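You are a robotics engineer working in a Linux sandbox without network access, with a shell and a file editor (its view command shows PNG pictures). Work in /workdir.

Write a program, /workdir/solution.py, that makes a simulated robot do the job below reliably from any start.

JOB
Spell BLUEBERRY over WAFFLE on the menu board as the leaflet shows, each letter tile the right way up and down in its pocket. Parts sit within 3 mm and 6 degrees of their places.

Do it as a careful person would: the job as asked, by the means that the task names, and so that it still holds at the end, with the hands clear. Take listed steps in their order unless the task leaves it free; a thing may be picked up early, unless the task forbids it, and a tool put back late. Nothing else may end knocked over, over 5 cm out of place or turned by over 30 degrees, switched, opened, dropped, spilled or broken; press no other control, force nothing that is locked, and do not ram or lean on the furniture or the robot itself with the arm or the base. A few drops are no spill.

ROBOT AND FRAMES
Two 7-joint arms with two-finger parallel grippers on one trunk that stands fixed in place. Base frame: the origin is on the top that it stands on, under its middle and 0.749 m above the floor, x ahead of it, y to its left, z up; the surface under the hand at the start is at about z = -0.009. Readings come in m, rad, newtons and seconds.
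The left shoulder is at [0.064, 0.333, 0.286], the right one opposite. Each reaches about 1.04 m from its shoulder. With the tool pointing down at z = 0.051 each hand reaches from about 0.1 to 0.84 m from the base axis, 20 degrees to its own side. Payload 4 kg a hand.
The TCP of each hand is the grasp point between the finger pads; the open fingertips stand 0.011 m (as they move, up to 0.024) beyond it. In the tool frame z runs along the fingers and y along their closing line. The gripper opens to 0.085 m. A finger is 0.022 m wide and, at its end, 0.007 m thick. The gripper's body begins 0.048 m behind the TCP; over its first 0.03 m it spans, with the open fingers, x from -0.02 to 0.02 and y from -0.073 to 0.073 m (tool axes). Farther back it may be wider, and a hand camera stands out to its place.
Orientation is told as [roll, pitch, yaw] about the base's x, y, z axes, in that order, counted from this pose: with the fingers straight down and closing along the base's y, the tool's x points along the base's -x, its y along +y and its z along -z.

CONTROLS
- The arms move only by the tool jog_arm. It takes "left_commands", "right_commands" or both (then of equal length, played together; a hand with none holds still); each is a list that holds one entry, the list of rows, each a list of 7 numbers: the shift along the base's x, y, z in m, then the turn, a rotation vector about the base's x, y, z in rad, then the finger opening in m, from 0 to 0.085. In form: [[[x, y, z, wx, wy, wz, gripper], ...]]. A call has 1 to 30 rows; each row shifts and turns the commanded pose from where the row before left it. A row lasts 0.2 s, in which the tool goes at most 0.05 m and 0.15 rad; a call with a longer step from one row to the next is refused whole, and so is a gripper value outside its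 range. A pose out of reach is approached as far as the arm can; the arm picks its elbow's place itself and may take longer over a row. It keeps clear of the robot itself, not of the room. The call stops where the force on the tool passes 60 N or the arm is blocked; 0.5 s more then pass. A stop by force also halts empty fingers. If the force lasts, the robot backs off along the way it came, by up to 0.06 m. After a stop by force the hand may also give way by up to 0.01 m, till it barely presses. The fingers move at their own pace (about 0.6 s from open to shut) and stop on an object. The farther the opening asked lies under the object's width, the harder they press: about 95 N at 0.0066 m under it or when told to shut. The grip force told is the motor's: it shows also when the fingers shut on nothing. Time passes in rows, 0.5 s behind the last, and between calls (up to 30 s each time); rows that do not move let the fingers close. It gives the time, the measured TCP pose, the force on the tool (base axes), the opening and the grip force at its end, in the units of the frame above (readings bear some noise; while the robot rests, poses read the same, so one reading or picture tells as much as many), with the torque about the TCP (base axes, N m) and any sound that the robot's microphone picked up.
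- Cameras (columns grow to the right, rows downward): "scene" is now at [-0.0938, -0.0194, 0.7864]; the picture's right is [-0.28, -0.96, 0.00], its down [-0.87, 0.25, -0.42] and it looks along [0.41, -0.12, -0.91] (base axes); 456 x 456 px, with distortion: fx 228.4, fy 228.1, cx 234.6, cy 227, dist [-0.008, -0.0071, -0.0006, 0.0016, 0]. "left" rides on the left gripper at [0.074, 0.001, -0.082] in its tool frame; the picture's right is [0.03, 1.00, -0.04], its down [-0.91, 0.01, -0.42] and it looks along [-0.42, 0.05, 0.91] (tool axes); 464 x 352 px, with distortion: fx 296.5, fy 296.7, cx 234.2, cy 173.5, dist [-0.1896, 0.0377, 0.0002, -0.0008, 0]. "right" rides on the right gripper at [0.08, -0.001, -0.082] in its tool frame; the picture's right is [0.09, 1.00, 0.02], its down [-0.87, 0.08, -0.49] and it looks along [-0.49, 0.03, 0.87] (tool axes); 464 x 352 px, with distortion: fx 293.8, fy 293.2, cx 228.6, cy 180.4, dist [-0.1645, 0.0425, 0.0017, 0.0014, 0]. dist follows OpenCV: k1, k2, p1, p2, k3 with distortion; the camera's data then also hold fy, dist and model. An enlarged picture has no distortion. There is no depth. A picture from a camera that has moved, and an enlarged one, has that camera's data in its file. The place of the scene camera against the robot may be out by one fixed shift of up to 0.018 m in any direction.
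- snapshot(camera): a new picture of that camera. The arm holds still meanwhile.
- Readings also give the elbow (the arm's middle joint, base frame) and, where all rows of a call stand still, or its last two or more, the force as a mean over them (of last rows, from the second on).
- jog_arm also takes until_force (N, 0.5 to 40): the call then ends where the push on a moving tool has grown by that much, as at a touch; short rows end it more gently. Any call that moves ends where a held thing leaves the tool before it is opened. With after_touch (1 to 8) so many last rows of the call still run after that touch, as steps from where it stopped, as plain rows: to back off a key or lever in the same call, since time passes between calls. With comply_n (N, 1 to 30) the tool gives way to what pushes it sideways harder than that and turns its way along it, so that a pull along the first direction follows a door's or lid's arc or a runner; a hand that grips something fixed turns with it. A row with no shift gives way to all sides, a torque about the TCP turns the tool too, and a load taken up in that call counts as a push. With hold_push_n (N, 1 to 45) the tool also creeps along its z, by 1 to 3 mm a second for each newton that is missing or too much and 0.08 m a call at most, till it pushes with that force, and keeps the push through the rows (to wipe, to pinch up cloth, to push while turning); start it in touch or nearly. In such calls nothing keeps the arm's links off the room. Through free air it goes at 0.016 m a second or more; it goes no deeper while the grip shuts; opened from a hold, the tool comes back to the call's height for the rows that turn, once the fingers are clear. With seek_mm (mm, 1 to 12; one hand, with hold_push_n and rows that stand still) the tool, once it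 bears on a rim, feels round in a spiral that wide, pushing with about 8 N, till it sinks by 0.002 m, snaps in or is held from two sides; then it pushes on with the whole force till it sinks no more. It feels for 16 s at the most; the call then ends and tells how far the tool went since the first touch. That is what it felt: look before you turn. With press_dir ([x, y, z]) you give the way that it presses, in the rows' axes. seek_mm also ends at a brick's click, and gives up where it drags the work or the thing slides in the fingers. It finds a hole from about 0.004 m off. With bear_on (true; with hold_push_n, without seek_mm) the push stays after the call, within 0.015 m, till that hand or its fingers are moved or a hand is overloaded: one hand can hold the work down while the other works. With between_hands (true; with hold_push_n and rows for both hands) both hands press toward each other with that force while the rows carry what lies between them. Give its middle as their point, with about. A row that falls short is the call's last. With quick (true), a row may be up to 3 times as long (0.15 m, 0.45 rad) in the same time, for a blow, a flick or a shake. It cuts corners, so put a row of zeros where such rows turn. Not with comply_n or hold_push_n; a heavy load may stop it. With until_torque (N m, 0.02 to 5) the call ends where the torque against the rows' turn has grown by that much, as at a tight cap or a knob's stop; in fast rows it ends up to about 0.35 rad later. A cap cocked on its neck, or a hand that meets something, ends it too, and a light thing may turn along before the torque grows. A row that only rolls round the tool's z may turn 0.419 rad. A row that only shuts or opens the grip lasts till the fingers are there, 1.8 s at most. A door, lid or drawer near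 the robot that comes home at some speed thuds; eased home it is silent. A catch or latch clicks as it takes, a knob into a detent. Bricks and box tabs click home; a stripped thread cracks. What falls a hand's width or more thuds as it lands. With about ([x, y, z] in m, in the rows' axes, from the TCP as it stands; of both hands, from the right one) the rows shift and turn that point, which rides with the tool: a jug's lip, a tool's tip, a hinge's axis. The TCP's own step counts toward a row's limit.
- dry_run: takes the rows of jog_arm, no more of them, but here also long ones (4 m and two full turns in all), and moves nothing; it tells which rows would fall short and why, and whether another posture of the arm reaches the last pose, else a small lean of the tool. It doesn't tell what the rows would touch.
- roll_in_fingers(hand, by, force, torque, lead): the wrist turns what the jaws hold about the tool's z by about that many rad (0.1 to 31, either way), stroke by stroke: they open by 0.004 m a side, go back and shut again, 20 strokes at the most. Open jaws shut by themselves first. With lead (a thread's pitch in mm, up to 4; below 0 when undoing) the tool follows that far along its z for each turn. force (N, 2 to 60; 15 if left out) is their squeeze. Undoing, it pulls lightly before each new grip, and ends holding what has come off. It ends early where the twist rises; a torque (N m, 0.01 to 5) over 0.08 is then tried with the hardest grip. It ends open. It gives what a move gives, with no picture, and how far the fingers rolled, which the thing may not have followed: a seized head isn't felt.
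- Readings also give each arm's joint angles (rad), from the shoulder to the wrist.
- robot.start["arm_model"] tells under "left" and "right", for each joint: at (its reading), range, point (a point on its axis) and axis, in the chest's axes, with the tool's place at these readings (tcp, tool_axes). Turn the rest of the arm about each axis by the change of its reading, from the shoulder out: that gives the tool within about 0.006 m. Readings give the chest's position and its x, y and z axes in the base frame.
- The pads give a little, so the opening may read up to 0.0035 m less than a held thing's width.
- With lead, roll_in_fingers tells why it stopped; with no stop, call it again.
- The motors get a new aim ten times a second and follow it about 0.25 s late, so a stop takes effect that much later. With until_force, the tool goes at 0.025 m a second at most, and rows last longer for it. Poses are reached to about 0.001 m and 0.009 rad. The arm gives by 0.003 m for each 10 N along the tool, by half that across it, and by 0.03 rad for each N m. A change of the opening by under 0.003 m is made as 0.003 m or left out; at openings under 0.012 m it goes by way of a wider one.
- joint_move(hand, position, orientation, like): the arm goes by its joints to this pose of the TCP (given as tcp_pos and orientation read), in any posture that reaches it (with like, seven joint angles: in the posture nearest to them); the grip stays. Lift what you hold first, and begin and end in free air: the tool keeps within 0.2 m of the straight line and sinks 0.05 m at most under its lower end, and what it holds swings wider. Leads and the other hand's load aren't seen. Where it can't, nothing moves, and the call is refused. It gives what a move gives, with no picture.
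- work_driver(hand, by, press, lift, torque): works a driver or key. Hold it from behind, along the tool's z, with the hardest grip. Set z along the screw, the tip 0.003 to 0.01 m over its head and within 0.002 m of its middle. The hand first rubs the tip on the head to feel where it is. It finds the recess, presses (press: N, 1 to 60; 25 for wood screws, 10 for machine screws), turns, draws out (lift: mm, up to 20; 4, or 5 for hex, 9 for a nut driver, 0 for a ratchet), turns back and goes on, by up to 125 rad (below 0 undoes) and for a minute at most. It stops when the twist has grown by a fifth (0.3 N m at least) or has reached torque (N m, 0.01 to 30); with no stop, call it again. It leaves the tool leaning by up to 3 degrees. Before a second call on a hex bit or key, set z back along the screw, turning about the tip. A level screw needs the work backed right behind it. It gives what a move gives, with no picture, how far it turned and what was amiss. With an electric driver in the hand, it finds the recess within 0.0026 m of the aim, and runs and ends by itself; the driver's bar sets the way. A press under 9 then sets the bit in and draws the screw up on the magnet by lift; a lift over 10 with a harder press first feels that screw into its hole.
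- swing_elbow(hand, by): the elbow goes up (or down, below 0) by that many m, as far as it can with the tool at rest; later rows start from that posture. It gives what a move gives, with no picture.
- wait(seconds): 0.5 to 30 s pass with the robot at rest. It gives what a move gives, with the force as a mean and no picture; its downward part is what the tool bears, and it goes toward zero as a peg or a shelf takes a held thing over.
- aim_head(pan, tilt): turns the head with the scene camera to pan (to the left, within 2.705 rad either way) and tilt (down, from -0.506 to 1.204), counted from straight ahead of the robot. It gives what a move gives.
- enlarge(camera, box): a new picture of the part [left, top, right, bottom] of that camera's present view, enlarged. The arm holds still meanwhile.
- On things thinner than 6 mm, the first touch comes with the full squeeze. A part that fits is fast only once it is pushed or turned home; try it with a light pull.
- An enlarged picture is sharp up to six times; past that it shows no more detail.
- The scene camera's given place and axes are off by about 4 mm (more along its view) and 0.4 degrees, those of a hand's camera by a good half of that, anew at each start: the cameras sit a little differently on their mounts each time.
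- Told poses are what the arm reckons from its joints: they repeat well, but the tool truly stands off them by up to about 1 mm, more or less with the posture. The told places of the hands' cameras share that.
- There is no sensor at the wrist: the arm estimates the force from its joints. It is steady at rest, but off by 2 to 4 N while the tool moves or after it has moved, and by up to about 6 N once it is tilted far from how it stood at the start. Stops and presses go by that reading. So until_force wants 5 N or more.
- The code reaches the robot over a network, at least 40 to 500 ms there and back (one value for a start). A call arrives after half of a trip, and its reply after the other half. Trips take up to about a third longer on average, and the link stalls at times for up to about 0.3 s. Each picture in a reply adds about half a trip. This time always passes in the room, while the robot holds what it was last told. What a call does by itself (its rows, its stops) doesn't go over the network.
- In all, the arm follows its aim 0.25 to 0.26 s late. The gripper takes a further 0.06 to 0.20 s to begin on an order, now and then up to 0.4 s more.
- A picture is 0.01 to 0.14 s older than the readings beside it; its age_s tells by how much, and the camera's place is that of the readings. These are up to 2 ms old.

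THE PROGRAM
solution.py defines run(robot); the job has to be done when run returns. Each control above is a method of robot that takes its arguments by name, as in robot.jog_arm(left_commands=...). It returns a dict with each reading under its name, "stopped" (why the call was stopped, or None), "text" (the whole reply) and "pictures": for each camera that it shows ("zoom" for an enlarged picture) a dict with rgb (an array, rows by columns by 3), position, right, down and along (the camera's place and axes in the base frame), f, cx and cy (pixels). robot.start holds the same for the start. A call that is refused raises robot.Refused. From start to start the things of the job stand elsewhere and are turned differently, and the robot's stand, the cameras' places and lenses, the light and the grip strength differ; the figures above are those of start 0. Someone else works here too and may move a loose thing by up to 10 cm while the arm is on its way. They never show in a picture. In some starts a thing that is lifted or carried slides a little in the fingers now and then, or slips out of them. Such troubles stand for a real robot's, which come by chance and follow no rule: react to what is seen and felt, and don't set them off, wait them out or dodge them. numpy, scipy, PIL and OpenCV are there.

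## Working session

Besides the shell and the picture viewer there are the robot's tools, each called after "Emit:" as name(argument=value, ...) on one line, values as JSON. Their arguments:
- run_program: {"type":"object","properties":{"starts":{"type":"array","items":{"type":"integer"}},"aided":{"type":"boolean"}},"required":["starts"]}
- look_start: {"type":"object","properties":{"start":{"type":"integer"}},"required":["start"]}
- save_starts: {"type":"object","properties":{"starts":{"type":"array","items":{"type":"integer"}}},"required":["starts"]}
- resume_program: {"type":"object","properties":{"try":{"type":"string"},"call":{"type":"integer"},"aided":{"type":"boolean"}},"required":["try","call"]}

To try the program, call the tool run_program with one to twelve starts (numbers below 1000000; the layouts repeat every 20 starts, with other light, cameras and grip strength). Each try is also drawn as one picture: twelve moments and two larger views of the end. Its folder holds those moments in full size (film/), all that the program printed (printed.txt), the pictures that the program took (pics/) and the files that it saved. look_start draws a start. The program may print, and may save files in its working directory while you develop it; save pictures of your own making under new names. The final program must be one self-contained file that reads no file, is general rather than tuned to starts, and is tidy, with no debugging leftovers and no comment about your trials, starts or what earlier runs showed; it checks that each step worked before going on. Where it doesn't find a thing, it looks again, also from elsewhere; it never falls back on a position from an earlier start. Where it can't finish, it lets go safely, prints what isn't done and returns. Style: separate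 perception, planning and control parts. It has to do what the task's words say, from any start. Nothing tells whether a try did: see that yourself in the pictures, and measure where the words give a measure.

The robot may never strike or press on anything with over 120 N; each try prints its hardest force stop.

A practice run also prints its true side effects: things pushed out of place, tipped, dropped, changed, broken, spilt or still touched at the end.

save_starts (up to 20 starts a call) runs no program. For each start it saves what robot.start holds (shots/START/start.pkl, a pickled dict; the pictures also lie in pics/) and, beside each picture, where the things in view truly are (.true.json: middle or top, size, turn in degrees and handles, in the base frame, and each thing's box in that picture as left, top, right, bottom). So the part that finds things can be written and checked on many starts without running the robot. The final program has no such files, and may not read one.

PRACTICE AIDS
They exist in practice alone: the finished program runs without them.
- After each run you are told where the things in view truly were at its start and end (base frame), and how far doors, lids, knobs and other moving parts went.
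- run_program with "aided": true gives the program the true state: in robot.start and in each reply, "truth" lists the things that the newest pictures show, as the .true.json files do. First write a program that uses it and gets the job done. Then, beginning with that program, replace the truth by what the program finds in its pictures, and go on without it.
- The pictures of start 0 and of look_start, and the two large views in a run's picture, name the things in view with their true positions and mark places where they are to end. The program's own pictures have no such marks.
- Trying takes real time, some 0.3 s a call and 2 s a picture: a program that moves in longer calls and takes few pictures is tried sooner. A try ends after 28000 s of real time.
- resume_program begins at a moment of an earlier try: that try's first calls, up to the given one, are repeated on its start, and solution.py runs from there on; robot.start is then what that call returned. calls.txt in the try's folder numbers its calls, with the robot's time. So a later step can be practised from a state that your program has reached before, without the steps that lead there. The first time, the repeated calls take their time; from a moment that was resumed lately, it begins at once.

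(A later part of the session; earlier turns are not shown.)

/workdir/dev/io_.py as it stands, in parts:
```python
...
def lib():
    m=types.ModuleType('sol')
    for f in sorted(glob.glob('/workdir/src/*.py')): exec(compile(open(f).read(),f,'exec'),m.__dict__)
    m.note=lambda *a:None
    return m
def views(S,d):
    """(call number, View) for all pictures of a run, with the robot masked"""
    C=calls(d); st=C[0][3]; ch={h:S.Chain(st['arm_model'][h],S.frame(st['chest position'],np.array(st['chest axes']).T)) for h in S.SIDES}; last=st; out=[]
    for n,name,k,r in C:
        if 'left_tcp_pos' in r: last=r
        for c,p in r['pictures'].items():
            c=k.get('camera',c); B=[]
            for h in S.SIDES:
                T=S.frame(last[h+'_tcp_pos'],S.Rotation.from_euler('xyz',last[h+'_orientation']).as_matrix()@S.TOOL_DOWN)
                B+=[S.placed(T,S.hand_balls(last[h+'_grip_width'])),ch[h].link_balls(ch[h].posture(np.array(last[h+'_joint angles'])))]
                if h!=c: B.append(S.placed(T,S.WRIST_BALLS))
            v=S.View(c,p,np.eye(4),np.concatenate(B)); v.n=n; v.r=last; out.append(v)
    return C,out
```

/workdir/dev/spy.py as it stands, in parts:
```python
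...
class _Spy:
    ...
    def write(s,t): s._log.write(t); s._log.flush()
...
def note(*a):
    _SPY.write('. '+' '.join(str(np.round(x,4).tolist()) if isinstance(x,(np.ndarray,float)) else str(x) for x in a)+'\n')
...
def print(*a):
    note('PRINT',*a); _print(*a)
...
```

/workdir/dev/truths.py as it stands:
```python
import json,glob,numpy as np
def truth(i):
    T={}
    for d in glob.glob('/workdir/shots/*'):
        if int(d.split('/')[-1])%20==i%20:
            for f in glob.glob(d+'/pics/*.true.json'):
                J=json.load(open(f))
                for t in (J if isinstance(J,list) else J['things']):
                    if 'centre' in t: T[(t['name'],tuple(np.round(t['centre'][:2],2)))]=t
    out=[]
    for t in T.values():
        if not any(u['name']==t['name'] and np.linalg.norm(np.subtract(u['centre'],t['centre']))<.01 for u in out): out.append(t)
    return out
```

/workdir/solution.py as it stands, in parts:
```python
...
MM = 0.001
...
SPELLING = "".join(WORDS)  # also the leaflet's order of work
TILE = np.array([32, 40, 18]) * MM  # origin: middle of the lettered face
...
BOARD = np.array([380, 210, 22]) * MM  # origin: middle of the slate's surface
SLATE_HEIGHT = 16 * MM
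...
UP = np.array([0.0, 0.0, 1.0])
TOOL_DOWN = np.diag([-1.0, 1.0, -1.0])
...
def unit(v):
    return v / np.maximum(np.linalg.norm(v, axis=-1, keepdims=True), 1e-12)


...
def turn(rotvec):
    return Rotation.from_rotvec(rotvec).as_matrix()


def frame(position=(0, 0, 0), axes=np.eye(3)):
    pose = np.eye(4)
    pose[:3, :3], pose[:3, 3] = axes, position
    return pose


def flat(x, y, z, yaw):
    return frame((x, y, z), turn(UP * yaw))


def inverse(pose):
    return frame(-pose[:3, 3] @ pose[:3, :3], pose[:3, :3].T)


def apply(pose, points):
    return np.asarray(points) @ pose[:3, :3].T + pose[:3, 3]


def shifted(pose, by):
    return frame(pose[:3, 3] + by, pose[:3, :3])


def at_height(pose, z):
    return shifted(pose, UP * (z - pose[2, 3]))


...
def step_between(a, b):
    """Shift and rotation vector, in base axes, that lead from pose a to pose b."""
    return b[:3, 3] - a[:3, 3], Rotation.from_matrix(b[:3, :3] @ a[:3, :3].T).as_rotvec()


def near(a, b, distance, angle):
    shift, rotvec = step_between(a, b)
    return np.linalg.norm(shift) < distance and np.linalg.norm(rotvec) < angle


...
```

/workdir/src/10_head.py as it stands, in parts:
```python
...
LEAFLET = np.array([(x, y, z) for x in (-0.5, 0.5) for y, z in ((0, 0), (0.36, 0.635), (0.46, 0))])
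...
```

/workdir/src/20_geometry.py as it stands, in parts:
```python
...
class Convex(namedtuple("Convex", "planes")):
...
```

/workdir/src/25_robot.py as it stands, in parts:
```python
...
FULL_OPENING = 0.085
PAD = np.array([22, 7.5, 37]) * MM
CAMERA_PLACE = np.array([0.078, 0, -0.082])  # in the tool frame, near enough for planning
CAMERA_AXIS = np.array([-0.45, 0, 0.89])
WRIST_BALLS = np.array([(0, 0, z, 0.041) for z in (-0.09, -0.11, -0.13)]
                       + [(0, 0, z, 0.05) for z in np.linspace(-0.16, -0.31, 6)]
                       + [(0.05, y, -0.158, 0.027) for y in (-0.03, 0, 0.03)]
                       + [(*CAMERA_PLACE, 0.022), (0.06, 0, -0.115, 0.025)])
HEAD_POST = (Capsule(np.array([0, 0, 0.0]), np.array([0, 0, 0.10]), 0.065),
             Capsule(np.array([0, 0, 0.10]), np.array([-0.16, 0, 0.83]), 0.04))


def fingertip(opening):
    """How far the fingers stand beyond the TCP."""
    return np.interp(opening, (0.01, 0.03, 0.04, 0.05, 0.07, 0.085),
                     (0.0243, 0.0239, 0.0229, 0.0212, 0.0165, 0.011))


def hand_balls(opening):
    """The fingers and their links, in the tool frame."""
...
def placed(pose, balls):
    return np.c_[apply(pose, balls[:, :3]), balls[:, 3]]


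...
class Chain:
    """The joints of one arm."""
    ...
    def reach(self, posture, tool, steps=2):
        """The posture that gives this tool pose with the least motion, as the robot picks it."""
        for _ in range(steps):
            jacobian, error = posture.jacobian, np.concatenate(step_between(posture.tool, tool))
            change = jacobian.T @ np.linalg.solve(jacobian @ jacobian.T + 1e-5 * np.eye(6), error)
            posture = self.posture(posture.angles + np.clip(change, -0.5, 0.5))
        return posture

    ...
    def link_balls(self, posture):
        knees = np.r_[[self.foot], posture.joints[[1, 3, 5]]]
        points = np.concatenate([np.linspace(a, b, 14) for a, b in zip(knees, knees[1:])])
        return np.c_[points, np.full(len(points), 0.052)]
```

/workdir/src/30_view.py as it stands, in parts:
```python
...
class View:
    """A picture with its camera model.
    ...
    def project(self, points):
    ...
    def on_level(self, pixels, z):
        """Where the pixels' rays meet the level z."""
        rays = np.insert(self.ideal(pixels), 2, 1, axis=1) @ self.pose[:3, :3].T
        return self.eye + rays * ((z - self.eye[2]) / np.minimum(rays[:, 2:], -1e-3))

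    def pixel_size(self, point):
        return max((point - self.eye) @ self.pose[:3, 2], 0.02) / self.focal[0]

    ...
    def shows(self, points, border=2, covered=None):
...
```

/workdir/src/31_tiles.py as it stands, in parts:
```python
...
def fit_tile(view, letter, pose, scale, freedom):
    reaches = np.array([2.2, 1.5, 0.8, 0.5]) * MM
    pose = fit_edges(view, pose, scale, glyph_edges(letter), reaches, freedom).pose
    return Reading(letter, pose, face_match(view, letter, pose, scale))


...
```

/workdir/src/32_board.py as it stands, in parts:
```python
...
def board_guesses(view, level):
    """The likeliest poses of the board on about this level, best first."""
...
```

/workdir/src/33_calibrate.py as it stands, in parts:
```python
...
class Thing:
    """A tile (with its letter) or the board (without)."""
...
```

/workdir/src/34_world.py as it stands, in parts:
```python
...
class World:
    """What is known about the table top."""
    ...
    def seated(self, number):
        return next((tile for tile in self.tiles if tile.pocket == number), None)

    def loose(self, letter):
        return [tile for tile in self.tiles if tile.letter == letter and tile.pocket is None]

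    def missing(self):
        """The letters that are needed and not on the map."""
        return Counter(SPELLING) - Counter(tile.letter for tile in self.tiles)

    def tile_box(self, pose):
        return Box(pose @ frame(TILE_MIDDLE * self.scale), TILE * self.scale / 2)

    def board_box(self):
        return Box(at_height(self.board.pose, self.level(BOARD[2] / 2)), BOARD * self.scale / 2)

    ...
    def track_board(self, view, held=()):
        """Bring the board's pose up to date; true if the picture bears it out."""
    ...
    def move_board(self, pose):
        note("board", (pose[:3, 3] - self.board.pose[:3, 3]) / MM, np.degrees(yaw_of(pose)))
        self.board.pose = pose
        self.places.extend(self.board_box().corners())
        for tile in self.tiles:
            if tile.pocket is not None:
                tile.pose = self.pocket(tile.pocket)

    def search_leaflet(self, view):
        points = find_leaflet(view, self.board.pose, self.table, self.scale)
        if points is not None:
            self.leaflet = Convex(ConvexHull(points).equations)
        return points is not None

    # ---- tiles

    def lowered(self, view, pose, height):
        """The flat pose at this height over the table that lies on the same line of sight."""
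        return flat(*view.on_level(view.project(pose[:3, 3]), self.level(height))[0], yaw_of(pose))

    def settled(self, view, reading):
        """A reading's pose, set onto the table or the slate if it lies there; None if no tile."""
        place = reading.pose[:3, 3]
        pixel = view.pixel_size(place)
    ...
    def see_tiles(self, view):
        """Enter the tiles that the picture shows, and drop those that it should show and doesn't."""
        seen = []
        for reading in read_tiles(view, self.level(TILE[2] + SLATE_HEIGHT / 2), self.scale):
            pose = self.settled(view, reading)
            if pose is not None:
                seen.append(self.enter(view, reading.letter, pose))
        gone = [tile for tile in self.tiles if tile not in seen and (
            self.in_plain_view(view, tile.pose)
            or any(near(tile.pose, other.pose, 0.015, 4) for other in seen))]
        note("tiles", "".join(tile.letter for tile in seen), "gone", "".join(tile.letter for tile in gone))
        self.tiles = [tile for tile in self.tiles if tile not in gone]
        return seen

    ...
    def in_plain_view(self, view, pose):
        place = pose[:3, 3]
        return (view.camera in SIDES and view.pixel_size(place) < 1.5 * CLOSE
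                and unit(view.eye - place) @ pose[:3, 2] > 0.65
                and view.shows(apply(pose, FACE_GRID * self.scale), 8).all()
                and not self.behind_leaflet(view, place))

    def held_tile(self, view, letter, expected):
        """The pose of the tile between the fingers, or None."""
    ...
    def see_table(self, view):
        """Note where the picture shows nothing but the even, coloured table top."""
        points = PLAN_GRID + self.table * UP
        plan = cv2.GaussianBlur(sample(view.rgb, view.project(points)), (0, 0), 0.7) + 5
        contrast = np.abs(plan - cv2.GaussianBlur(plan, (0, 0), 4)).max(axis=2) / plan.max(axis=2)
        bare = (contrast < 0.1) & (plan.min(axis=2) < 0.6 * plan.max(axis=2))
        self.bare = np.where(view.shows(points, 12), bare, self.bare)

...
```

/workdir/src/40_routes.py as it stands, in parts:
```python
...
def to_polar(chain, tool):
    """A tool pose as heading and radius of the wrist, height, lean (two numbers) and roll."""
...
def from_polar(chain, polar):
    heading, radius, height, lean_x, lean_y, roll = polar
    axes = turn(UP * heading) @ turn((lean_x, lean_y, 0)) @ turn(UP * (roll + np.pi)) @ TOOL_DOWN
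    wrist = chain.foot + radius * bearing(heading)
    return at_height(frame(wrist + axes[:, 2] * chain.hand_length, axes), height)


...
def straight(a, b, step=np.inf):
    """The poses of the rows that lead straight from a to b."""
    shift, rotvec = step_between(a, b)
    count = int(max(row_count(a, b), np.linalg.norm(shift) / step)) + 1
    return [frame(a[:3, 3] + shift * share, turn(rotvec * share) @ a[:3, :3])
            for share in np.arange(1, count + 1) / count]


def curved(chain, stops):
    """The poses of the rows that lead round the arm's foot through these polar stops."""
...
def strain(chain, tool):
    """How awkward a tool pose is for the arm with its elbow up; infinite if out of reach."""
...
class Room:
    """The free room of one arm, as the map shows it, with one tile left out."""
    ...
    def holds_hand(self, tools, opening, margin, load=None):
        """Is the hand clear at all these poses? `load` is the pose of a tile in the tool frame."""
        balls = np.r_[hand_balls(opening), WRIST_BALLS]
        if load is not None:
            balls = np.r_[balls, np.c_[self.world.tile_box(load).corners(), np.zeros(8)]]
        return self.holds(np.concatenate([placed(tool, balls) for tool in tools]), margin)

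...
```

```bash
cd /workdir && cat > src/41_moves.py <<'E'
# =============================================================================
# Planning: grips, moves and viewpoints
# =============================================================================

GRIP_DEPTH = 9.5 * MM  # of the fingers' lowest corner under the top of the tile
LEANS = np.radians([0, 12, 24, 35, -12, -24])  # about the closing line; positive lifts the camera

Grip = namedtuple("Grip", "quarter lean tool width")  # `tool` is a pose in the tile's frame
Move = namedtuple("Move", "cost tile side grip source target onward")


def grips(scale, quarters=range(4)):
    """Grips from above. Even quarters close along the letter's height, as the pockets need."""
    for quarter, lean in itertools.product(quarters, LEANS):
        width = TILE[1 - quarter % 2] * scale
        axes = turn((0, lean, 0)) @ TOOL_DOWN
        corner = PAD[0] / 2 * np.sin(lean)
        tip = np.array([-corner, 0, abs(corner) - GRIP_DEPTH * scale])
        tool = flat(0, 0, 0, quarter * np.pi / 2) @ frame(tip - axes[:, 2] * fingertip(width), axes)
        yield Grip(quarter, lean, tool, width)


def cheapest(moves):
    return sorted((move for move in moves if move.cost < np.inf), key=lambda move: move.cost)


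class Planner:
    """Chooses what to do next from the map and the arms' postures."""

    def __init__(self, world, chains):
        self.world, self.chains = world, chains
        self.setbacks = Counter()

    def room(self, side, without=None):
        return Room(self.world, self.chains, side, without)

    # ---- grips

    def hover(self, pose, tool):
        """The tool's pose when it has lifted the tile at `pose` over all other tiles."""
        carried = self.world.level(SLATE_HEIGHT + 2 * TILE[2]) + 12 * MM
        return shifted(tool, UP * max(carried - pose[2, 3], 0.03))

    def opening(self, room, pose, tool, width):
        """The widest opening with which the hand gets down to a tile at `pose`, or None."""
        way = straight(self.hover(pose, tool), tool, 0.02)
        return next((width + 2 * gap * MM for gap in (5, 3.5, 2)
                     if room.holds_hand(way, width + 2 * gap * MM, 1.5 * MM)), None)

    def reach_cost(self, side, pose, grip):
        tool = pose @ grip.tool
        lean = 1.5 * grip.lean if grip.lean > 0 else -4 * grip.lean
        return lean + max(strain(self.chains[side], at) for at in (tool, self.hover(pose, tool)))

    def grip_costs(self, tile, pose, choice):
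        """(cost, side, grip) for each of these grips that can be had on the tile at this pose."""
        for side in SIDES:
            room = self.room(side, tile)
            for grip in choice:
                cost = self.reach_cost(side, pose, grip)
                opening = cost < np.inf and self.opening(room, pose, pose @ grip.tool, grip.width)
                if opening:
                    cost += 2 - (opening - grip.width) / (5 * MM)
                    yield cost + sum(map(self.setbacks.__getitem__, self.kinds(tile, side, grip))), side, grip

    @staticmethod
    def kinds(tile, side, grip):
        return [(tile.letter, side, grip.quarter, grip.lean)[:length] for length in (2, 3, 4)]

    def avoid(self, move):
        """Make moves like one that went wrong less attractive."""
        for kind in self.kinds(move.tile, move.side, move.grip):
            self.setbacks[kind] += 0.2

    # ---- moves

    def free_spots(self, tile, toward):
        """Poses on bare table, between a tile and where it is to go."""
        world = self.world
        room = cv2.distanceTransform(world.bare.astype(np.uint8), cv2.DIST_L2, 5) * PLAN_STEP
        spots = PLAN_GRID[::5, ::5][room[::5, ::5] > 0.04] + world.level(TILE[2]) * UP
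        others = [world.tile_box(other.pose) for other in world.tiles if other is not tile]
        for solid in others + [world.board_box()]:
            spots = spots[solid.distance(spots) > 0.045]
        kept = []
        for spot in sorted(spots, key=lambda s: np.linalg.norm(2 * s - tile.pose[:3, 3] - toward)):
            if len(kept) < 16 and all(np.linalg.norm(spot - other) > 0.09 for other in kept):
                kept.append(spot)
        return [flat(*spot, yaw) for spot in kept for yaw in np.arange(8) * np.pi / 4]

    def relay_moves(self, tile, picks, seatings, pocket):
        """Moves to a free spot from which the tile goes on to its pocket with a new grip or arm."""
        for spot in self.free_spots(tile, pocket[:3, 3]):
            detour = sum(np.linalg.norm(spot[:3, 3] - end[:3, 3]) for end in (tile.pose, pocket))
            for onward in cheapest(Move(cost + self.reach_cost(side, spot, grip), tile, side, grip,
                                        spot, pocket, None) for cost, side, grip in seatings)[:1]:
                for cost, side, grip in picks:
                    cost += self.reach_cost(side, spot, grip) + onward.cost + detour + 1.5
                    yield Move(cost, tile, side, grip, tile.pose, spot, onward)

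    def moves(self, tiles, number, direct=True):
        """Moves that bring one of these tiles into this pocket or nearer to it, best first."""
        scale, pocket = self.world.scale, self.world.pocket(number)
        lengthwise = [grip for grip in grips(scale, (0, 2)) if grip.lean >= 0]
        moves, relays = [], []
        for tile in tiles:
            picks = list(self.grip_costs(tile, tile.pose, list(grips(scale))))
            seatings = list(self.grip_costs(tile, pocket, lengthwise))
            moves += [Move(pick + seating, tile, side, grip, tile.pose, pocket, None)
                      for pick, side, grip in picks for seating, same_side, same_grip in seatings
                      if direct and side == same_side and grip[:2] == same_grip[:2]]
            relays.append(self.relay_moves(tile, picks, seatings, pocket))
        yield from cheapest(move for move in moves if move.cost < 2.5)
        yield from cheapest(itertools.chain((move for move in moves if move.cost >= 2.5), *relays))

    def works(self, move, postures):
        """Can the arms go through the whole move, and what follows it, from these postures?"""
        room, posture = self.room(move.side, move.tile), postures[move.side]
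        for pose, load in ((move.source, None), (move.target, inverse(move.grip.tool))):
            tool = pose @ move.grip.tool
            hover = self.hover(pose, tool)
            opening = self.opening(room, pose, tool, move.grip.width)
            dip = straight(hover, tool) + straight(tool, hover)
            route = opening and next(room.routes(posture, posture.tool, hover, opening, load, dip), None)
            if not route:
                return False
            posture = route[1]
        return not move.onward or self.works(move.onward, {**postures, move.side: posture})

    def next_move(self, tiles, number, postures, direct=True):
        tried = Counter()
        for move in self.moves(tiles, number, direct):
            kind = (move.tile, move.side, *move.grip[:2])
            tried[kind] += 1
            if tried[kind] <= 4 and self.works(move, postures):
                return move
        return None

    # ---- viewpoints

    def parking(self, side):
        chain = self.chains[side]
        return from_polar(chain, (np.sign(chain.foot[1]) * np.pi / 2, 0.33, HIGH, 0, 0, 0))

    @staticmethod
    def viewpoint(aim, facing, lean, distance):
        """The tool pose whose camera looks at `aim`, with the camera's side turned to `facing`."""
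        axes = turn(UP * (facing + np.pi)) @ turn((0, lean, 0)) @ TOOL_DOWN
        return frame(aim - axes @ (CAMERA_PLACE + distance * CAMERA_AXIS), axes)

    def overviews(self, aim, distance, active):
        """(side, tool pose) for looking down on a place, the easiest first."""
        views = [(strain(self.chains[side], tool) + 0.5 * (side != active) - lean, side, tool)
                 for side in SIDES for facing in np.arange(8) * np.pi / 4 for lean in (0.45, 0.2)
                 for tool in [self.viewpoint(aim, facing, lean, distance)]]
        return [view[1:] for view in sorted(views, key=lambda view: view[0]) if view[0] < np.inf]

    def calibration_views(self, side):
        """For each of several turns and leans of the hand: its viewpoints on tiles, best first."""
        chain = self.chains[side]
        aims = np.array([thing.pose[:3, 3] for thing in self.world.tiles + [self.world.board]])
        company = np.exp(-(np.linalg.norm(aims - aims[:, None], axis=2) / 0.14) ** 2).sum(axis=1)
        for roll, lean, distance in ([(roll, 0, 0.32) for roll in (-2.3, -0.8, 0.8, 2.3)]
                                     + [(roll, 0.4, 0.23) for roll in (2.3, 0.8, -0.8, -2.3)]):
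            tools = [self.viewpoint(aim, np.arctan2(*(aim - chain.foot)[1::-1]) + roll, lean, distance)
                     for aim in aims]
            costs = [strain(chain, tool) + ((np.linalg.norm(aim - chain.foot) - 0.42) / 0.15) ** 2
                     for aim, tool in zip(aims, tools)]
            yield [(side, tools[k]) for k in np.argsort(costs - company)]


def densest(cells):
    """The place of the plan round which most of these cells lie."""
    density = cv2.GaussianBlur(cells.astype(np.float32), (0, 0), 0.08 / PLAN_STEP) * cells
    return PLAN_GRID.reshape(-1, 3)[np.argmax(density > 0.93 * density.max())]


E
cat > src/50_arms.py <<'E'
# =============================================================================
# Control: arms and cameras
# =============================================================================

class Setback(Exception):
    """A step did not work. The job looks again and goes on from what it sees."""


class Link:
    """The robot and its latest readings."""

    def __init__(self, robot):
        self.robot = robot
        self.readings = dict(robot.start)

    def call(self, name, **arguments):
        try:
            reply = getattr(self.robot, name)(**arguments)
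        except self.robot.Refused as refusal:
            raise Setback(f"{name} was refused: {refusal}") from refusal
        self.readings.update(reply)
        return reply


class Arm:
    """One arm with its gripper."""

    def __init__(self, link, side):
        self.link, self.side = link, side
        chest = frame(link.readings["chest position"], np.transpose(link.readings["chest axes"]))
        self.chain = Chain(link.readings["arm_model"][side], chest)
        self.opening = FULL_OPENING
        self.aim = self.tool  # rows count from the commanded pose, which is only estimated
        self.calls_since_stop = 0

    def reading(self, name):
        return self.link.readings[f"{self.side}_{name}"]

    @property
    def tool(self):
        axes = Rotation.from_euler("xyz", self.reading("orientation")).as_matrix()
        return frame(self.reading("tcp_pos"), axes @ TOOL_DOWN)

    @property
    def posture(self):
        return self.chain.posture(np.array(self.reading("joint angles")))

    def balls(self, with_wrist):
        hand = hand_balls(self.reading("grip_width"))
        hand = np.r_[hand, WRIST_BALLS] if with_wrist else hand
        return np.r_[placed(self.tool, hand), self.chain.link_balls(self.posture)]

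    def holds_something(self):
        return self.reading("grip_width") > self.opening + 3 * MM and self.reading("finger_force") > 5

    def commands(self, tools):
        rows = [np.r_[np.concatenate(step_between(a, b)), self.opening].tolist()
                for a, b in zip([self.aim] + tools, tools)]
        return {f"{self.side}_commands": [rows]}

    def can_follow(self, tools):
        """Ask the robot, which knows its own body best."""
        thinned = tools[::-1][::len(tools) // 30 + 1][::-1]
        return "fall short" not in self.link.call("dry_run", **self.commands(thinned))["text"]

    def jog(self, tools, **options):
        """Go through the poses, one a row; false if the arm was stopped or fell short."""
        for first in range(0, len(tools), 30):
            part = tools[first:first + 30]
            stopped = self.link.call("jog_arm", **self.commands(part), **options)["stopped"]
            note("off", np.concatenate(step_between(part[-1], self.tool)) * 1e3)
            if stopped or not near(part[-1], self.tool, 0.008, 0.05):
                self.aim, self.calls_since_stop = self.tool, 0
                return False
            self.aim = part[-1]
        if not options:
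            self.calls_since_stop += 1
            shift, rotvec = np.array(step_between(self.aim, self.tool)) / min(self.calls_since_stop, 3)
            self.aim = frame(self.aim[:3, 3] + shift, turn(rotvec) @ self.aim[:3, :3])
        return True

    def follow(self, tools):
        if not self.jog(tools + tools[-1:]):
            raise Setback(f"the {self.side} arm did not get through its move")

    def go(self, tool):
        self.follow(straight(self.aim, tool, 0.015))

    def feel(self, tool, force):
        """Go slowly to a pose; false if the hand met something on the way."""
        return self.jog(straight(self.aim, tool, 2.5 * MM), until_force=force)

    def set_fingers(self, opening):
        self.opening = opening
        self.link.call("jog_arm", **self.commands([self.aim] * 3))

    def raise_elbow(self):
        """Bring the elbow back up once it has wandered far to one side."""
        shoulder, elbow, wrist = self.posture.joints[[1, 3, 5]]
        if abs((elbow - shoulder) @ unit(np.cross(UP, wrist - shoulder))) > 0.12:
            self.link.call("swing_elbow", hand=self.side, by=0.3)
            self.aim, self.calls_since_stop = self.tool, 0


class Cameras:
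    """Takes pictures and turns them into views."""

    def __init__(self, link, arms, world):
        self.link, self.arms, self.world = link, arms, world

    def view(self, camera, picture):
        balls = np.concatenate([arm.balls(side != camera) for side, arm in self.arms.items()])
        return View(camera, picture, self.world.fixes[camera], np.r_[balls, HEAD_POST_BALLS])

    def snapshot(self, camera):
        return self.view(camera, self.link.call("snapshot", camera=camera)["pictures"][camera])

    def zoom(self, scene, place, radius):
        """The part of the scene camera's view round a place, enlarged."""
        half = min(radius / scene.pixel_size(place), scene.size.min() / 2 - 1)
        middle = np.clip(scene.project(place), half, scene.size - 1 - half)
        box = np.r_[middle - half, middle + half].astype(int).tolist()
        return self.view("scene", self.link.call("enlarge", camera="scene", box=box)["pictures"]["zoom"])


E
cat > src/51_job.py <<'E'
# =============================================================================
# Control: the job
# =============================================================================

class Job:
    """Finds the things, then fills the pockets in order, checking each step."""

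    def __init__(self, robot):
        link = Link(robot)
        self.arms = {side: Arm(link, side) for side in SIDES}
        self.world = World()
        self.cameras = Cameras(link, self.arms, self.world)
        self.planner = Planner(self.world, {side: arm.chain for side, arm in self.arms.items()})
        self.active = None  # the side of the one arm that is not parked

    # ---- getting about

    def postures(self):
        return {side: arm.posture for side, arm in self.arms.items()}

    def travel(self, side, goal, load=None, then=()):
        """Take a hand to a pose by a clear route; false if there is none."""
        arm = self.arms[side]
        routes = self.planner.room(side).routes(arm.posture, arm.aim, goal, arm.opening, load, then)
        for tools, _ in itertools.islice(routes, 4):
            if self.active != side:
                self.park()
                self.active = side
            if arm.can_follow(tools + list(then)):
                arm.follow(tools)
                return True
        return False

    def rise(self, arm):
        """Go up from wherever the hand is, drawing in as far as the arm's reach asks for."""
        start = to_polar(arm.chain, arm.aim)
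        top = np.r_[start[0], np.clip(start[1], 0.3, 0.55), max(start[2], HIGH), start[3:]]
        arm.follow(curved(arm.chain, [start, top]))

    def park(self):
        if self.active:
            side, parking = self.active, self.planner.parking(self.active)
            if not self.travel(side, parking):
                self.rise(self.arms[side])
                self.arms[side].raise_elbow()
                if not self.travel(side, parking):
                    raise Setback(f"the {side} arm finds no way to its parking place")
            self.arms[side].raise_elbow()
            self.active = None

    # ---- looking

    def views(self, viewpoints):
        """Pictures from those viewpoints that a hand can get to, one by one as asked for."""
        for side, tool in viewpoints:
            self.arms[side].opening = FULL_OPENING
            if self.travel(side, tool):
                yield self.cameras.snapshot(side)

    def overviews(self, place, distance, count=1):
        return itertools.islice(self.views(self.planner.overviews(place, distance, self.active)), count)

    def observe(self, view):
        self.world.track_board(view)
        return self.world.see_tiles(view)

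    def sweep(self, area, by_hand):
        """Pictures that cover these cells of the plan, from the head or by hand."""
        points = PLAN_GRID + self.world.table * UP
        if not by_hand:
            scene = self.cameras.snapshot("scene")
            area = area & scene.shows(points, 8)
        while area.sum() * PLAN_STEP ** 2 > 0.01:
            place = densest(area) + self.world.table * UP
            area = area & (np.linalg.norm(points - place, axis=-1) > 0.1)
            for view in self.overviews(place, 0.52) if by_hand else [self.cameras.zoom(scene, place, 0.27)]:
                area = area & ~view.shows(points, 20)
                yield view

    def locate_board(self):
        scene = self.cameras.snapshot("scene")
        level = self.world.level(SLATE_HEIGHT)
        likely = [pose[:3, 3] for pose, _ in board_guesses(scene, level)[:1]]
        likely.append(scene.on_level(scene.centre, level)[0])
        everywhere = np.ones(PLAN_GRID.shape[:2], bool)
        views = itertools.chain((self.cameras.zoom(scene, place, 0.3) for place in likely),
                                self.sweep(everywhere, False), self.sweep(everywhere, True))
        if not any(map(self.world.search_board, views)):
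            raise Setback("the menu board was not found")

    def locate_leaflet(self):
        place = apply(self.world.board.pose, (0, BOARD[1] / 2, 0))
        views = itertools.chain([self.cameras.zoom(self.cameras.snapshot("scene"), place, 0.36)],
                                self.overviews(place, 0.55, 4))
        if not any(map(self.world.search_leaflet, views)) and not self.world.leaflet:
            self.world.shun_behind_board()

    def locate_tiles(self, reach):
        """Look over the table round the board: from the head, then by hand while letters are missing."""
        area = (np.abs(apply(inverse(self.world.board.pose), PLAN_GRID)) < (reach, reach - 0.22, 1)).all(axis=-1)
        for view in self.sweep(area, False):
            self.observe(view)
            self.world.see_table(view)
        views = self.sweep(area, True)
        while self.world.missing() and (view := next(views, None)):
            self.observe(view)

    def calibrate(self):
        for side in SIDES:
            for viewpoints in self.planner.calibration_views(side):
                for view in itertools.islice(self.views(viewpoints), 1):
                    self.observe(view)
            self.world.calibrate()
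        self.world.doubt = 0

    def survey(self):
        for arm in self.arms.values():
            self.rise(arm)
        for self.active in SIDES:
            self.park()
        self.locate_board()
        self.locate_leaflet()
        self.park()
        self.locate_tiles(0.58)
        self.calibrate()
        self.park()
        self.locate_leaflet()

    # ---- moving one tile

    def pick(self, move):
        """Grip and lift the move's tile; false if a close look shows that it lies otherwise."""
        world, planner, arm = self.world, self.planner, self.arms[move.side]
        tile, grip = move.tile, move.grip
        hover = planner.hover(tile.pose, tile.pose @ grip.tool)
        arm.opening = grip.width + 10 * MM
        if not self.travel(move.side, hover, then=straight(hover, tile.pose @ grip.tool)):
            raise Setback(f"no way leads to the {tile.letter}")
        seen = self.observe(self.cameras.snapshot(move.side))
        if tile not in world.tiles or tile.pocket is not None or not near(tile.pose, move.source, 0.006, 0.1):
            return False
        tool = tile.pose @ grip.tool
        opening = planner.opening(planner.room(move.side, tile), tile.pose, tool, grip.width)
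        if tile not in seen or not opening:
            raise Setback(f"the {tile.letter} can't be taken from this side")
        arm.opening = opening
        arm.go(shifted(tool, 20 * MM * UP))
        if not arm.feel(tool, 8) and not near(arm.tool, tool, 2.5 * MM, 0.05):
            raise Setback(f"the fingers met something beside the {tile.letter}")
        arm.set_fingers(grip.width - 10 * MM)
        if not arm.holds_something() or abs(arm.reading("grip_width") - grip.width) > 4 * MM:
            arm.set_fingers(opening)
            raise Setback(f"the fingers did not close on the {tile.letter}")
        world.tiles.remove(tile)
        arm.go(planner.hover(tile.pose, tool))
        return True

    def aim_held(self, move, number, load):
        """Look at the tile in the hand and the board: its pose in the tool frame, and its target."""
        arm = self.arms[move.side]
        view = self.cameras.snapshot(move.side)
        pose = self.world.held_tile(view, move.tile.letter, arm.tool @ load)
        if pose is None or not arm.holds_something():
            raise Setback(f"the {move.tile.letter} does not show between the fingers")
        note("slid", np.concatenate(step_between(load, inverse(arm.tool) @ pose)) * 1e3)
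        if move.onward:
            return inverse(arm.tool) @ pose, move.target
        if not self.world.track_board(view, [pose]):
            raise Setback("the board does not show where it was")
        return inverse(arm.tool) @ pose, self.world.pocket(number)

    def place(self, move, number):
        """Carry the held tile to the move's target, set it down there and let go."""
        arm, load, target = self.arms[move.side], inverse(move.grip.tool), move.target
        hover = self.planner.hover(target, target @ move.grip.tool)
        if not self.travel(move.side, hover, load, straight(hover, target @ move.grip.tool)):
            raise Setback(f"no way leads to the place of the {move.tile.letter}")
        for _ in range(3):
            load, target = self.aim_held(move, number, load)
            tool = target @ inverse(load)
            arm.go(shifted(tool, 11 * MM * UP))
            arm.feel(shifted(tool, -1.5 * MM * UP), 12)
            note("seat", np.concatenate(step_between(tool, arm.tool)) * 1e3)
            if arm.tool[2, 3] - tool[2, 3] < 2.5 * MM:
                arm.set_fingers(move.grip.width + 8 * MM)
                arm.go(self.planner.hover(target, tool))
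                return
            arm.go(self.planner.hover(target, tool))
        raise Setback(f"the {move.tile.letter} does not go down")

    def put_back(self, move):
        """After a setback: set a tile that is still held down where it was, and draw back."""
        arm = self.arms[move.side]
        tool = move.source @ move.grip.tool
        hover = self.planner.hover(move.source, tool)
        if arm.aim[2, 3] < hover[2, 3]:
            arm.go(at_height(arm.aim, hover[2, 3]))
        if arm.holds_something():
            self.travel(move.side, hover, inverse(move.grip.tool))
            arm.feel(at_height(arm.aim, tool[2, 3] - 2 * MM), 8)
            arm.set_fingers(move.grip.width + 8 * MM)
            arm.go(at_height(arm.aim, hover[2, 3]))

    def carry_out(self, move, number):
        note("MOVE", number, move.tile.letter, move.side, move.grip[:2], move.cost, move.source[:3, 3], move.onward and move.target[:3, 3])
        try:
            if not self.pick(move):
                return
            self.place(move, number)
        except Setback as setback:
            print(f"Trying again: {setback}.")
            self.planner.avoid(move)
            self.put_back(move)
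        self.observe(self.cameras.snapshot(move.side))
        self.arms[move.side].raise_elbow()

    # ---- the words

    def open_pockets(self):
        return [number for number in range(len(SPELLING)) if not self.world.seated(number)]

    def fill(self, number):
        """Do the next thing that this pocket needs."""
        world, letter = self.world, SPELLING[number]
        if world.missing():
            if self.active:
                place = at_height(self.arms[self.active].tool, world.table)[:3, 3]
                for view in self.overviews(place, 0.3):
                    self.observe(view)
            if world.missing():
                self.park()
                self.locate_tiles(0.7)
        if not world.seated(number):
            move = self.planner.next_move(world.loose(letter), number, self.postures())
            if not move:
                raise Setback(f"no {letter} can be had")
            self.carry_out(move, number)

    def check(self):
        """Read the whole board once more."""
        for view in self.overviews(self.world.board.pose[:3, 3], 0.33):
            self.observe(view)

    def spell(self):
        tries = Counter()
        while self.open_pockets():
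            number = self.open_pockets()[0]
            tries[number] += 1
            if tries[number] > 8:
                raise Setback(f"the {SPELLING[number]} can't be brought into its pocket")
            self.fill(number)
            if not self.open_pockets():
                self.check()


def run(robot):
    job = Job(robot)
    try:
        job.survey()
        job.spell()
    except Setback as setback:
        print(f"Stopped: {setback}.")
    job.park()
    print("Open pockets:", job.open_pockets())
E
python3 - <<'E'
s=open('/workdir/src/25_robot.py').read()
s=s.replace('''0.83]), 0.04))
''','''0.83]), 0.04))
HEAD_POST_BALLS = np.concatenate([
    np.c_[np.linspace(part.start, part.end, 20), np.full(20, 0.6 * part.radius)] for part in HEAD_POST])
''')
open('/workdir/src/25_robot.py','w').write(s)
s=open('/workdir/src/34_world.py').read()
s=s.replace('''    # ---- tiles
''','''    def shun_behind_board(self):
        """With no leaflet found, keep out of all the room where it could stand."""
        foot = at_height(self.board.pose, self.table) @ frame((0, BOARD[1] / 2 * self.scale, 0))
        self.leaflet = Convex(ConvexHull(apply(foot, LEAFLET * (0.52, 0.6, 0.45))).equations)

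    # ---- tiles
''')
s=s.replace('''            self.in_plain_view(view, tile.pose)
''','''            self.in_plain_view(view, tile.pose)
            and fit_tile(view, tile.letter, tile.pose, self.scale, LYING).match < 0.8
''')
open('/workdir/src/34_world.py','w').write(s)
E
cat > build.sh <<'E'
#!/bin/bash
cd /workdir && cat src/*.py dev/spy.py > solution.py && python3 -c "import ast;ast.parse(open('solution.py').read())" && wc -l solution.py
E
chmod +x build.sh; ./build.sh
cat > dev/t5.py <<'E'
from io_ import *
from truths import truth
import sys,time
S=lib(); globals().update({k:v for k,v in S.__dict__.items() if not k.startswith('__')})
def setup(i):
    T=truth(i); st=pickle.load(open('/workdir/shots/%d/start.pkl'%i,'rb'))
    ch={h:Chain(st['arm_model'][h],frame(st['chest position'])) for h in SIDES}
    w=World(); w.doubt=0; b=[t for t in T if t['name']=='menu board'][0]; w.scale=b['size'][0]/.38; w.table=b['foot_top_z'][0]
    w.board=Thing(flat(*b['centre'][:2],w.level(.016),np.radians(b['yaw']))); w.move_board(w.board.pose)
    for t in T:
        if 'tile' in t['name']: w.tiles.append(Thing(flat(*t['centre'][:2],w.level(.018),np.radians(t['yaw'])),t['name'][7].upper())); w.places.append(t['centre'])
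    l=[t for t in T if t['name']=='leaflet' and abs(t['centre'][1]-b['centre'][1])<.2]
    L=flat(*l[0]['centre'][:2],w.table,np.radians(l[0]['yaw']))@frame((0,-.095,0)) if l else at_height(w.board.pose,w.table)@frame((0,.15,0))
    w.leaflet=Convex(ConvexHull(apply(L,LEAFLET*(l[0]['size'][0] if l else .4))).equations)
    loc=apply(inverse(w.board.pose),PLAN_GRID); w.bare=(abs(loc[...,0])<.5)&(PLAN_GRID[...,0]>-.1)&(w.leaflet.distance(PLAN_GRID)>.01)&(loc[...,1]<.3)
    for c in [*HEAD_POST,*ch['left'].stand,*ch['right'].stand]: w.bare&=c.distance(PLAN_GRID)>0
    for t in w.tiles: w.bare&=w.tile_box(t.pose).distance(PLAN_GRID+[0,0,w.table])>0.005
    P=Planner(w,ch); post={}
    for h in SIDES:
        p=ch[h].posture(np.array(st[h+'_joint angles'])); s=to_polar(ch[h],p.tool)
        for t in curved(ch[h],[s,np.r_[s[0],np.clip(s[1],.3,.55),HIGH,s[3:]]]): p=ch[h].reach(p,t)
        post[h]=next(P.room(h).routes(p,p.tool,P.parking(h),.085))[1]
    return w,ch,P,post
def side(p): s,e,w=p.joints[[1,3,5]]; return (e-s)@unit(np.cross(UP,w-s))
if __name__=='__main__':
  for i in map(int,sys.argv[1:]):
    w,ch,P,post=setup(i); out=[]; act=None; t0=time.time(); mx=0
    for n,l in enumerate(SPELLING):
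        if not w.loose(l): out.append('(%s)'%l); t=Thing(w.pocket(n),l); t.pocket=n; w.tiles.append(t); continue
        for k in range(4):
            m=P.next_move(w.loose(l),n,post)
            if not m: out.append('%s:NONE%s'%(l,[t.pose[:2,3].round(2).tolist() for t in w.loose(l)])); break
            h=m.side
            if act and act!=h: post[act]=next(P.room(act).routes(post[act],post[act].tool,P.parking(act),.05))[1]
            act=h
            for pose,load in((m.source,None),(m.target,inverse(m.grip.tool))):
                post[h]=next(P.room(h,m.tile).routes(post[h],post[h].tool,P.hover(pose,pose@m.grip.tool),m.grip.width+.004,load))[1]; mx=max(mx,abs(side(post[h])))
            m.tile.pose=m.target
            out.append('%s%s%s%s%s'%(l,h[0],'%+d'%round(np.degrees(m.grip.lean)) if m.grip.lean else '','~' if m.onward else '','[%.1f]'%m.cost if m.cost>2 else ''))
            if not m.onward: m.tile.pocket=n; break
    print(i,'%.0fs'%(time.time()-t0),'el%.2f'%mx,' '.join(out),flush=True)
E
cd dev; (timeout 550 python3 t5.py 0 1 2 3 4 5 6 7 8 9 > /tmp/a 2>&1 & timeout 550 python3 t5.py 10 11 12 13 14 15 16 17 18 19 >/tmp/b 2>&1; wait); cat /tmp/a /tmp/b
```

```text
1708 solution.py
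0 3s el0.30 Br Lr Ul+12~[2.5] Ul El Br El Rl Rl+24 Yl+12 Wr+12[2.2] Ar Fr+12 Fr+12 Lr+24[2.4] (E)
Traceback (most recent call last):
  File "/workdir/dev/t5.py", line 27, in <module>
    w,ch,P,post=setup(i); out=[]; act=None; t0=time.time(); mx=0
                ~~~~~^^^
  File "/workdir/dev/t5.py", line 22, in setup
    post[h]=next(P.room(h).routes(p,p.tool,P.parking(h),.085))[1]
            ~~~~^^^^^^^^^^^^^^^^^^^^^^^^^^^^^^^^^^^^^^^^^^^^^^
StopIteration
10 4s el0.31 Br Lr Ur Er Bl Er+12 Rr Rr+12 Yr Wl+24[2.3] Ar+24~[3.2] Ar Fr Fl Lr El+24[2.3]
11 3s el0.18 Br Ll Ur Er Br El Rr Rr+12[2.2] Yr Wr Ar Fr Fr+12[2.5] Lr El+12
12 6s el0.19 Br Lr Ur Er Br+12 Er+35~[3.9] Er Rr Rr+12[2.7] Yr Wr Ar Fr Fr Ll-12~[4.6] Ll Er-12~[4.5] El
13 4s el0.21 Bl Ll Ur Er (B) Er Rl Rr Yr Wr Al Fr Fl+24 Lr El-12~[3.5] El
Traceback (most recent call last):
  File "/workdir/dev/t5.py", line 27, in <module>
    w,ch,P,post=setup(i); out=[]; act=None; t0=time.time(); mx=0
                ~~~~~^^^
  File "/workdir/dev/t5.py", line 22, in setup
    post[h]=next(P.room(h).routes(p,p.tool,P.parking(h),.085))[1]
            ~~~~^^^^^^^^^^^^^^^^^^^^^^^^^^^^^^^^^^^^^^^^^^^^^^
StopIteration
```

```bash
cd /workdir/dev; wc -l ../src/*; python3 - <<'E'
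from t5 import *
for i in list(range(20))+[21,34]:
    st=pickle.load(open('/workdir/shots/%d/start.pkl'%i,'rb')); o=[]
    for h in SIDES:
        c=Chain(st['arm_model'][h],frame(st['chest position'])); p=c.posture(np.array(st[h+'_joint angles']))
        o+=[p.angles.round(1),round(side(p),2),to_polar(c,p.tool)[[0,1,2,5]].round(2)]
    print(i,*o)
E
```

```text
   98 ../src/10_head.py
   94 ../src/20_geometry.py
   89 ../src/25_robot.py
  161 ../src/30_view.py
  147 ../src/31_tiles.py
  118 ../src/32_board.py
   60 ../src/33_calibrate.py
  188 ../src/34_world.py
  148 ../src/40_routes.py
  177 ../src/41_moves.py
  125 ../src/50_arms.py
  264 ../src/51_job.py
 1669 total
0 [ 0.9  0.4  1.2  1.8 -0.4  1.2 -2.7] -0.13 [-0.07  0.39  0.26 -3.08] [ 0.1  0.4 -0.6  1.5  0.2  1.3  2.4] -0.07 [0.52 0.45 0.29 2.62]
1 [ 0.5  0.3  1.1  1.7 -0.3  1.3 -2.5] -0.09 [0.36 0.38 0.3  2.78] [ 0.8  0.4  0.   1.3 -0.   1.5  2.3] 0.0 [0.81 0.46 0.34 2.33]
2 [-0.3  0.4  0.4  1.4 -0.2  1.3 -2.4] -0.05 [0.6  0.48 0.27 2.54] [ 0.8  0.4 -0.   1.5  0.   1.2  2.3] -0.0 [0.82 0.46 0.26 2.33]
3 [-0.1  0.4 -0.7  1.7  0.2  1.2  2.5] 0.07 [-0.42  0.4   0.25 -2.72] [-0.   0.3 -0.6  1.6  0.2  1.2  2.5] -0.06 [0.44 0.41 0.28 2.7 ]
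4 [-0.1  0.3  0.6  1.6 -0.2  1.3 -2.4] -0.06 [0.51 0.42 0.29 2.64] [0.9 0.4 0.  1.2 0.  1.5 2.3] -0.0 [0.88 0.49 0.33 2.27]
5 [-0.3  0.3 -0.5  1.7  0.2  1.2  2.9] 0.05 [-0.11  0.41  0.27 -3.03] [ 0.5  0.3 -0.2  1.5  0.1  1.4  2.4] -0.02 [0.72 0.41 0.33 2.43]
6 [ 0.6  0.5  1.1  1.6 -0.4  1.3 -2.6] -0.12 [0.1  0.44 0.27 3.04] [ 0.3  0.5 -0.4  1.5  0.2  1.2  2.4] -0.05 [0.59 0.48 0.25 2.54]
7 [-0.4  0.5 -1.1  1.4  0.5  1.5  2.5] 0.13 [-0.24  0.45  0.31 -2.89] [ 0.2  0.4 -0.5  1.4  0.2  1.4  2.5] -0.05 [0.51 0.44 0.33 2.63]
8 [-0.3  0.5 -0.8  1.5  0.4  1.3  2.6] 0.1 [-0.23  0.44  0.27 -2.91] [-0.2  0.3 -0.9  1.5  0.3  1.4  2.5] -0.09 [0.41 0.4  0.32 2.73]
9 [ 0.5  0.5  1.   1.6 -0.4  1.3 -2.6] -0.12 [0.16 0.43 0.26 2.99] [ 0.4  0.5 -0.3  1.4  0.2  1.3  2.4] -0.04 [0.62 0.49 0.26 2.53]
10 [ 0.   0.3 -0.5  1.6  0.1  1.3  2.6] 0.05 [-0.42  0.41  0.31 -2.72] [-0.4  0.5 -1.1  1.4  0.5  1.5  2.5] -0.13 [0.22 0.44 0.31 2.92]
11 [-0.6  0.4 -1.   1.6  0.3  1.4  2.7] 0.11 [-0.09  0.4   0.31 -3.06] [ 0.1  0.4 -0.6  1.4  0.2  1.4  2.4] -0.06 [0.53 0.45 0.31 2.61]
12 [ 0.7  0.4 -0.1  1.6  0.1  1.2  2.3] 0.02 [-0.8   0.45  0.24 -2.34] [ 0.1  0.5  0.7  1.4 -0.3  1.4 -2.5] 0.09 [-0.39  0.49  0.27 -2.75]
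13 [ 0.8  0.6  0.   0.8 -0.   1.7  2.3] 0.0 [-0.8   0.56  0.35 -2.34] [ 0.4  0.3  1.   1.8 -0.2  1.2 -2.5] 0.08 [-0.37  0.37  0.28 -2.77]
14 [-0.9  0.4  0.5  1.5 -0.2  1.3 -1.7] -0.05 [1.25 0.48 0.26 1.89] [ 0.8  0.4  0.   1.4 -0.   1.4  2.3] -0.0 [0.81 0.46 0.32 2.33]
15 [-0.3  0.3  0.4  1.5 -0.1  1.4 -2.4] -0.04 [0.6  0.43 0.32 2.54] [ 0.9  0.5  0.   1.2 -0.   1.5  2.2] -0.0 [0.9  0.5  0.32 2.24]
16 [ 0.2  0.6 -0.5  1.1  0.3  1.5  2.5] 0.06 [-0.47  0.53  0.29 -2.67] [ 0.7  0.5  1.3  1.5 -0.5  1.5 -2.5] 0.15 [-0.16  0.42  0.31 -2.98]
17 [ 0.5  0.4 -0.4  1.5  0.2  1.3  2.2] 0.05 [-0.77  0.44  0.27 -2.37] [-0.   0.4  0.6  1.7 -0.2  1.2 -2.4] 0.07 [-0.47  0.42  0.25 -2.68]
18 [ 0.3  0.4 -0.4  1.4  0.2  1.3  2.4] 0.05 [-0.56  0.46  0.29 -2.58] [ 0.6  0.4  1.1  1.6 -0.4  1.4 -2.6] 0.12 [-0.14  0.42  0.28 -3.01]
19 [ 0.2  0.6 -0.6  1.1  0.3  1.5  2.4] 0.07 [-0.49  0.54  0.3  -2.65] [ 0.6  0.4  1.2  1.6 -0.3  1.4 -2.5] 0.12 [-0.29  0.4   0.33 -2.85]
21 [-0.6  0.4  0.1  1.4 -0.   1.4 -2.4] -0.01 [0.69 0.46 0.3  2.45] [ 0.9  0.4  0.   1.4 -0.   1.3  2.3] -0.0 [0.87 0.49 0.28 2.27]
34 [-1.1  0.1  0.2  1.7 -0.   1.3 -1.9] -0.01 [1.26 0.35 0.32 1.88] [ 0.8  0.4  0.   1.5 -0.   1.2  2.3] -0.0 [0.83 0.47 0.26 2.31]
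```

```bash
cd /workdir/dev; python3 - <<'E'
from t5 import *
import t5
st=pickle.load(open('/workdir/shots/1/start.pkl','rb'))
ch={h:Chain(st['arm_model'][h],frame(st['chest position'])) for h in SIDES}
P=Planner(World(),ch)
for h in SIDES:
    c=ch[h]; p=c.posture(np.array(st[h+'_joint angles'])); s=to_polar(c,p.tool)
    top=np.r_[s[0],np.clip(s[1],.3,.55),HIGH,s[3:]]
    T=curved(c,[s,top,to_polar(c,P.parking(h))])
    for k,t in enumerate(T):
        p=c.reach(p,t)
        if k%4==0 or k==len(T)-1: print(h,p.angles.round(2),round(side(p),2),strain(c,t),P.room(h).holds_hand([t],.085,.005))
for i in (1,14): print([t for t in truth(i) if 'tile' not in t['name']])
E
```

```text
left [ 0.48  0.26  1.1   1.59 -0.24  1.43 -2.5 ] -0.08 0.4190065404599986 True
left [ 0.24  0.2   1.07  1.53 -0.18  1.52 -1.97] -0.06 0.0 True
left [-0.06  0.14  1.07  1.57 -0.12  1.5  -1.22] -0.05 0.0 True
left [-0.32  0.08  1.11  1.61 -0.07  1.49 -0.48] -0.03 0.0 True
left [-0.47  0.03  1.16  1.64 -0.03  1.49  0.06] -0.02 0.0 True
right [ 0.83  0.35  0.03  1.23 -0.01  1.56  2.34] 0.0 0.0 True
right [ 0.68  0.32  0.17  1.28 -0.05  1.55  2.15] 0.01 0.0 True
right [ 0.55  0.29  0.31  1.32 -0.09  1.54  1.95] 0.02 0.0 True
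right [ 0.42  0.26  0.45  1.37 -0.11  1.53  1.75] 0.03 0.0 True
right [ 0.3   0.24  0.59  1.42 -0.13  1.53  1.54] 0.04 0.0 True
right [ 0.18  0.22  0.73  1.46 -0.14  1.52  1.33] 0.05 0.0 True
right [ 0.07  0.19  0.86  1.5  -0.15  1.51  1.11] 0.05 0.0 True
right [-0.04  0.17  1.    1.54 -0.15  1.51  0.88] 0.05 0.0 True
right [-0.13  0.15  1.15  1.58 -0.14  1.5   0.65] 0.05 0.0 True
right [-0.2   0.12  1.29  1.61 -0.11  1.5   0.4 ] 0.05 0.0 True
right [-0.24  0.06  1.44  1.64 -0.06  1.49  0.11] 0.03 0.0 True
[{'name': 'menu board', 'centre': [0.381, 0.294, 0.001], 'size': [0.364, 0.201, 0.021], 'yaw': -94.0, 'tilt': 0, 'foot_top_z': [-0.01, 0.011], 'box': [-17, -2, 217, 185]}]
[{'name': 'menu board', 'centre': [0.311, 0.337, 0.004], 'size': [0.385, 0.213, 0.022], 'yaw': -86.0, 'tilt': 0, 'foot_top_z': [-0.007, 0.015], 'box': [-19, 118, 126, 266]}]
```

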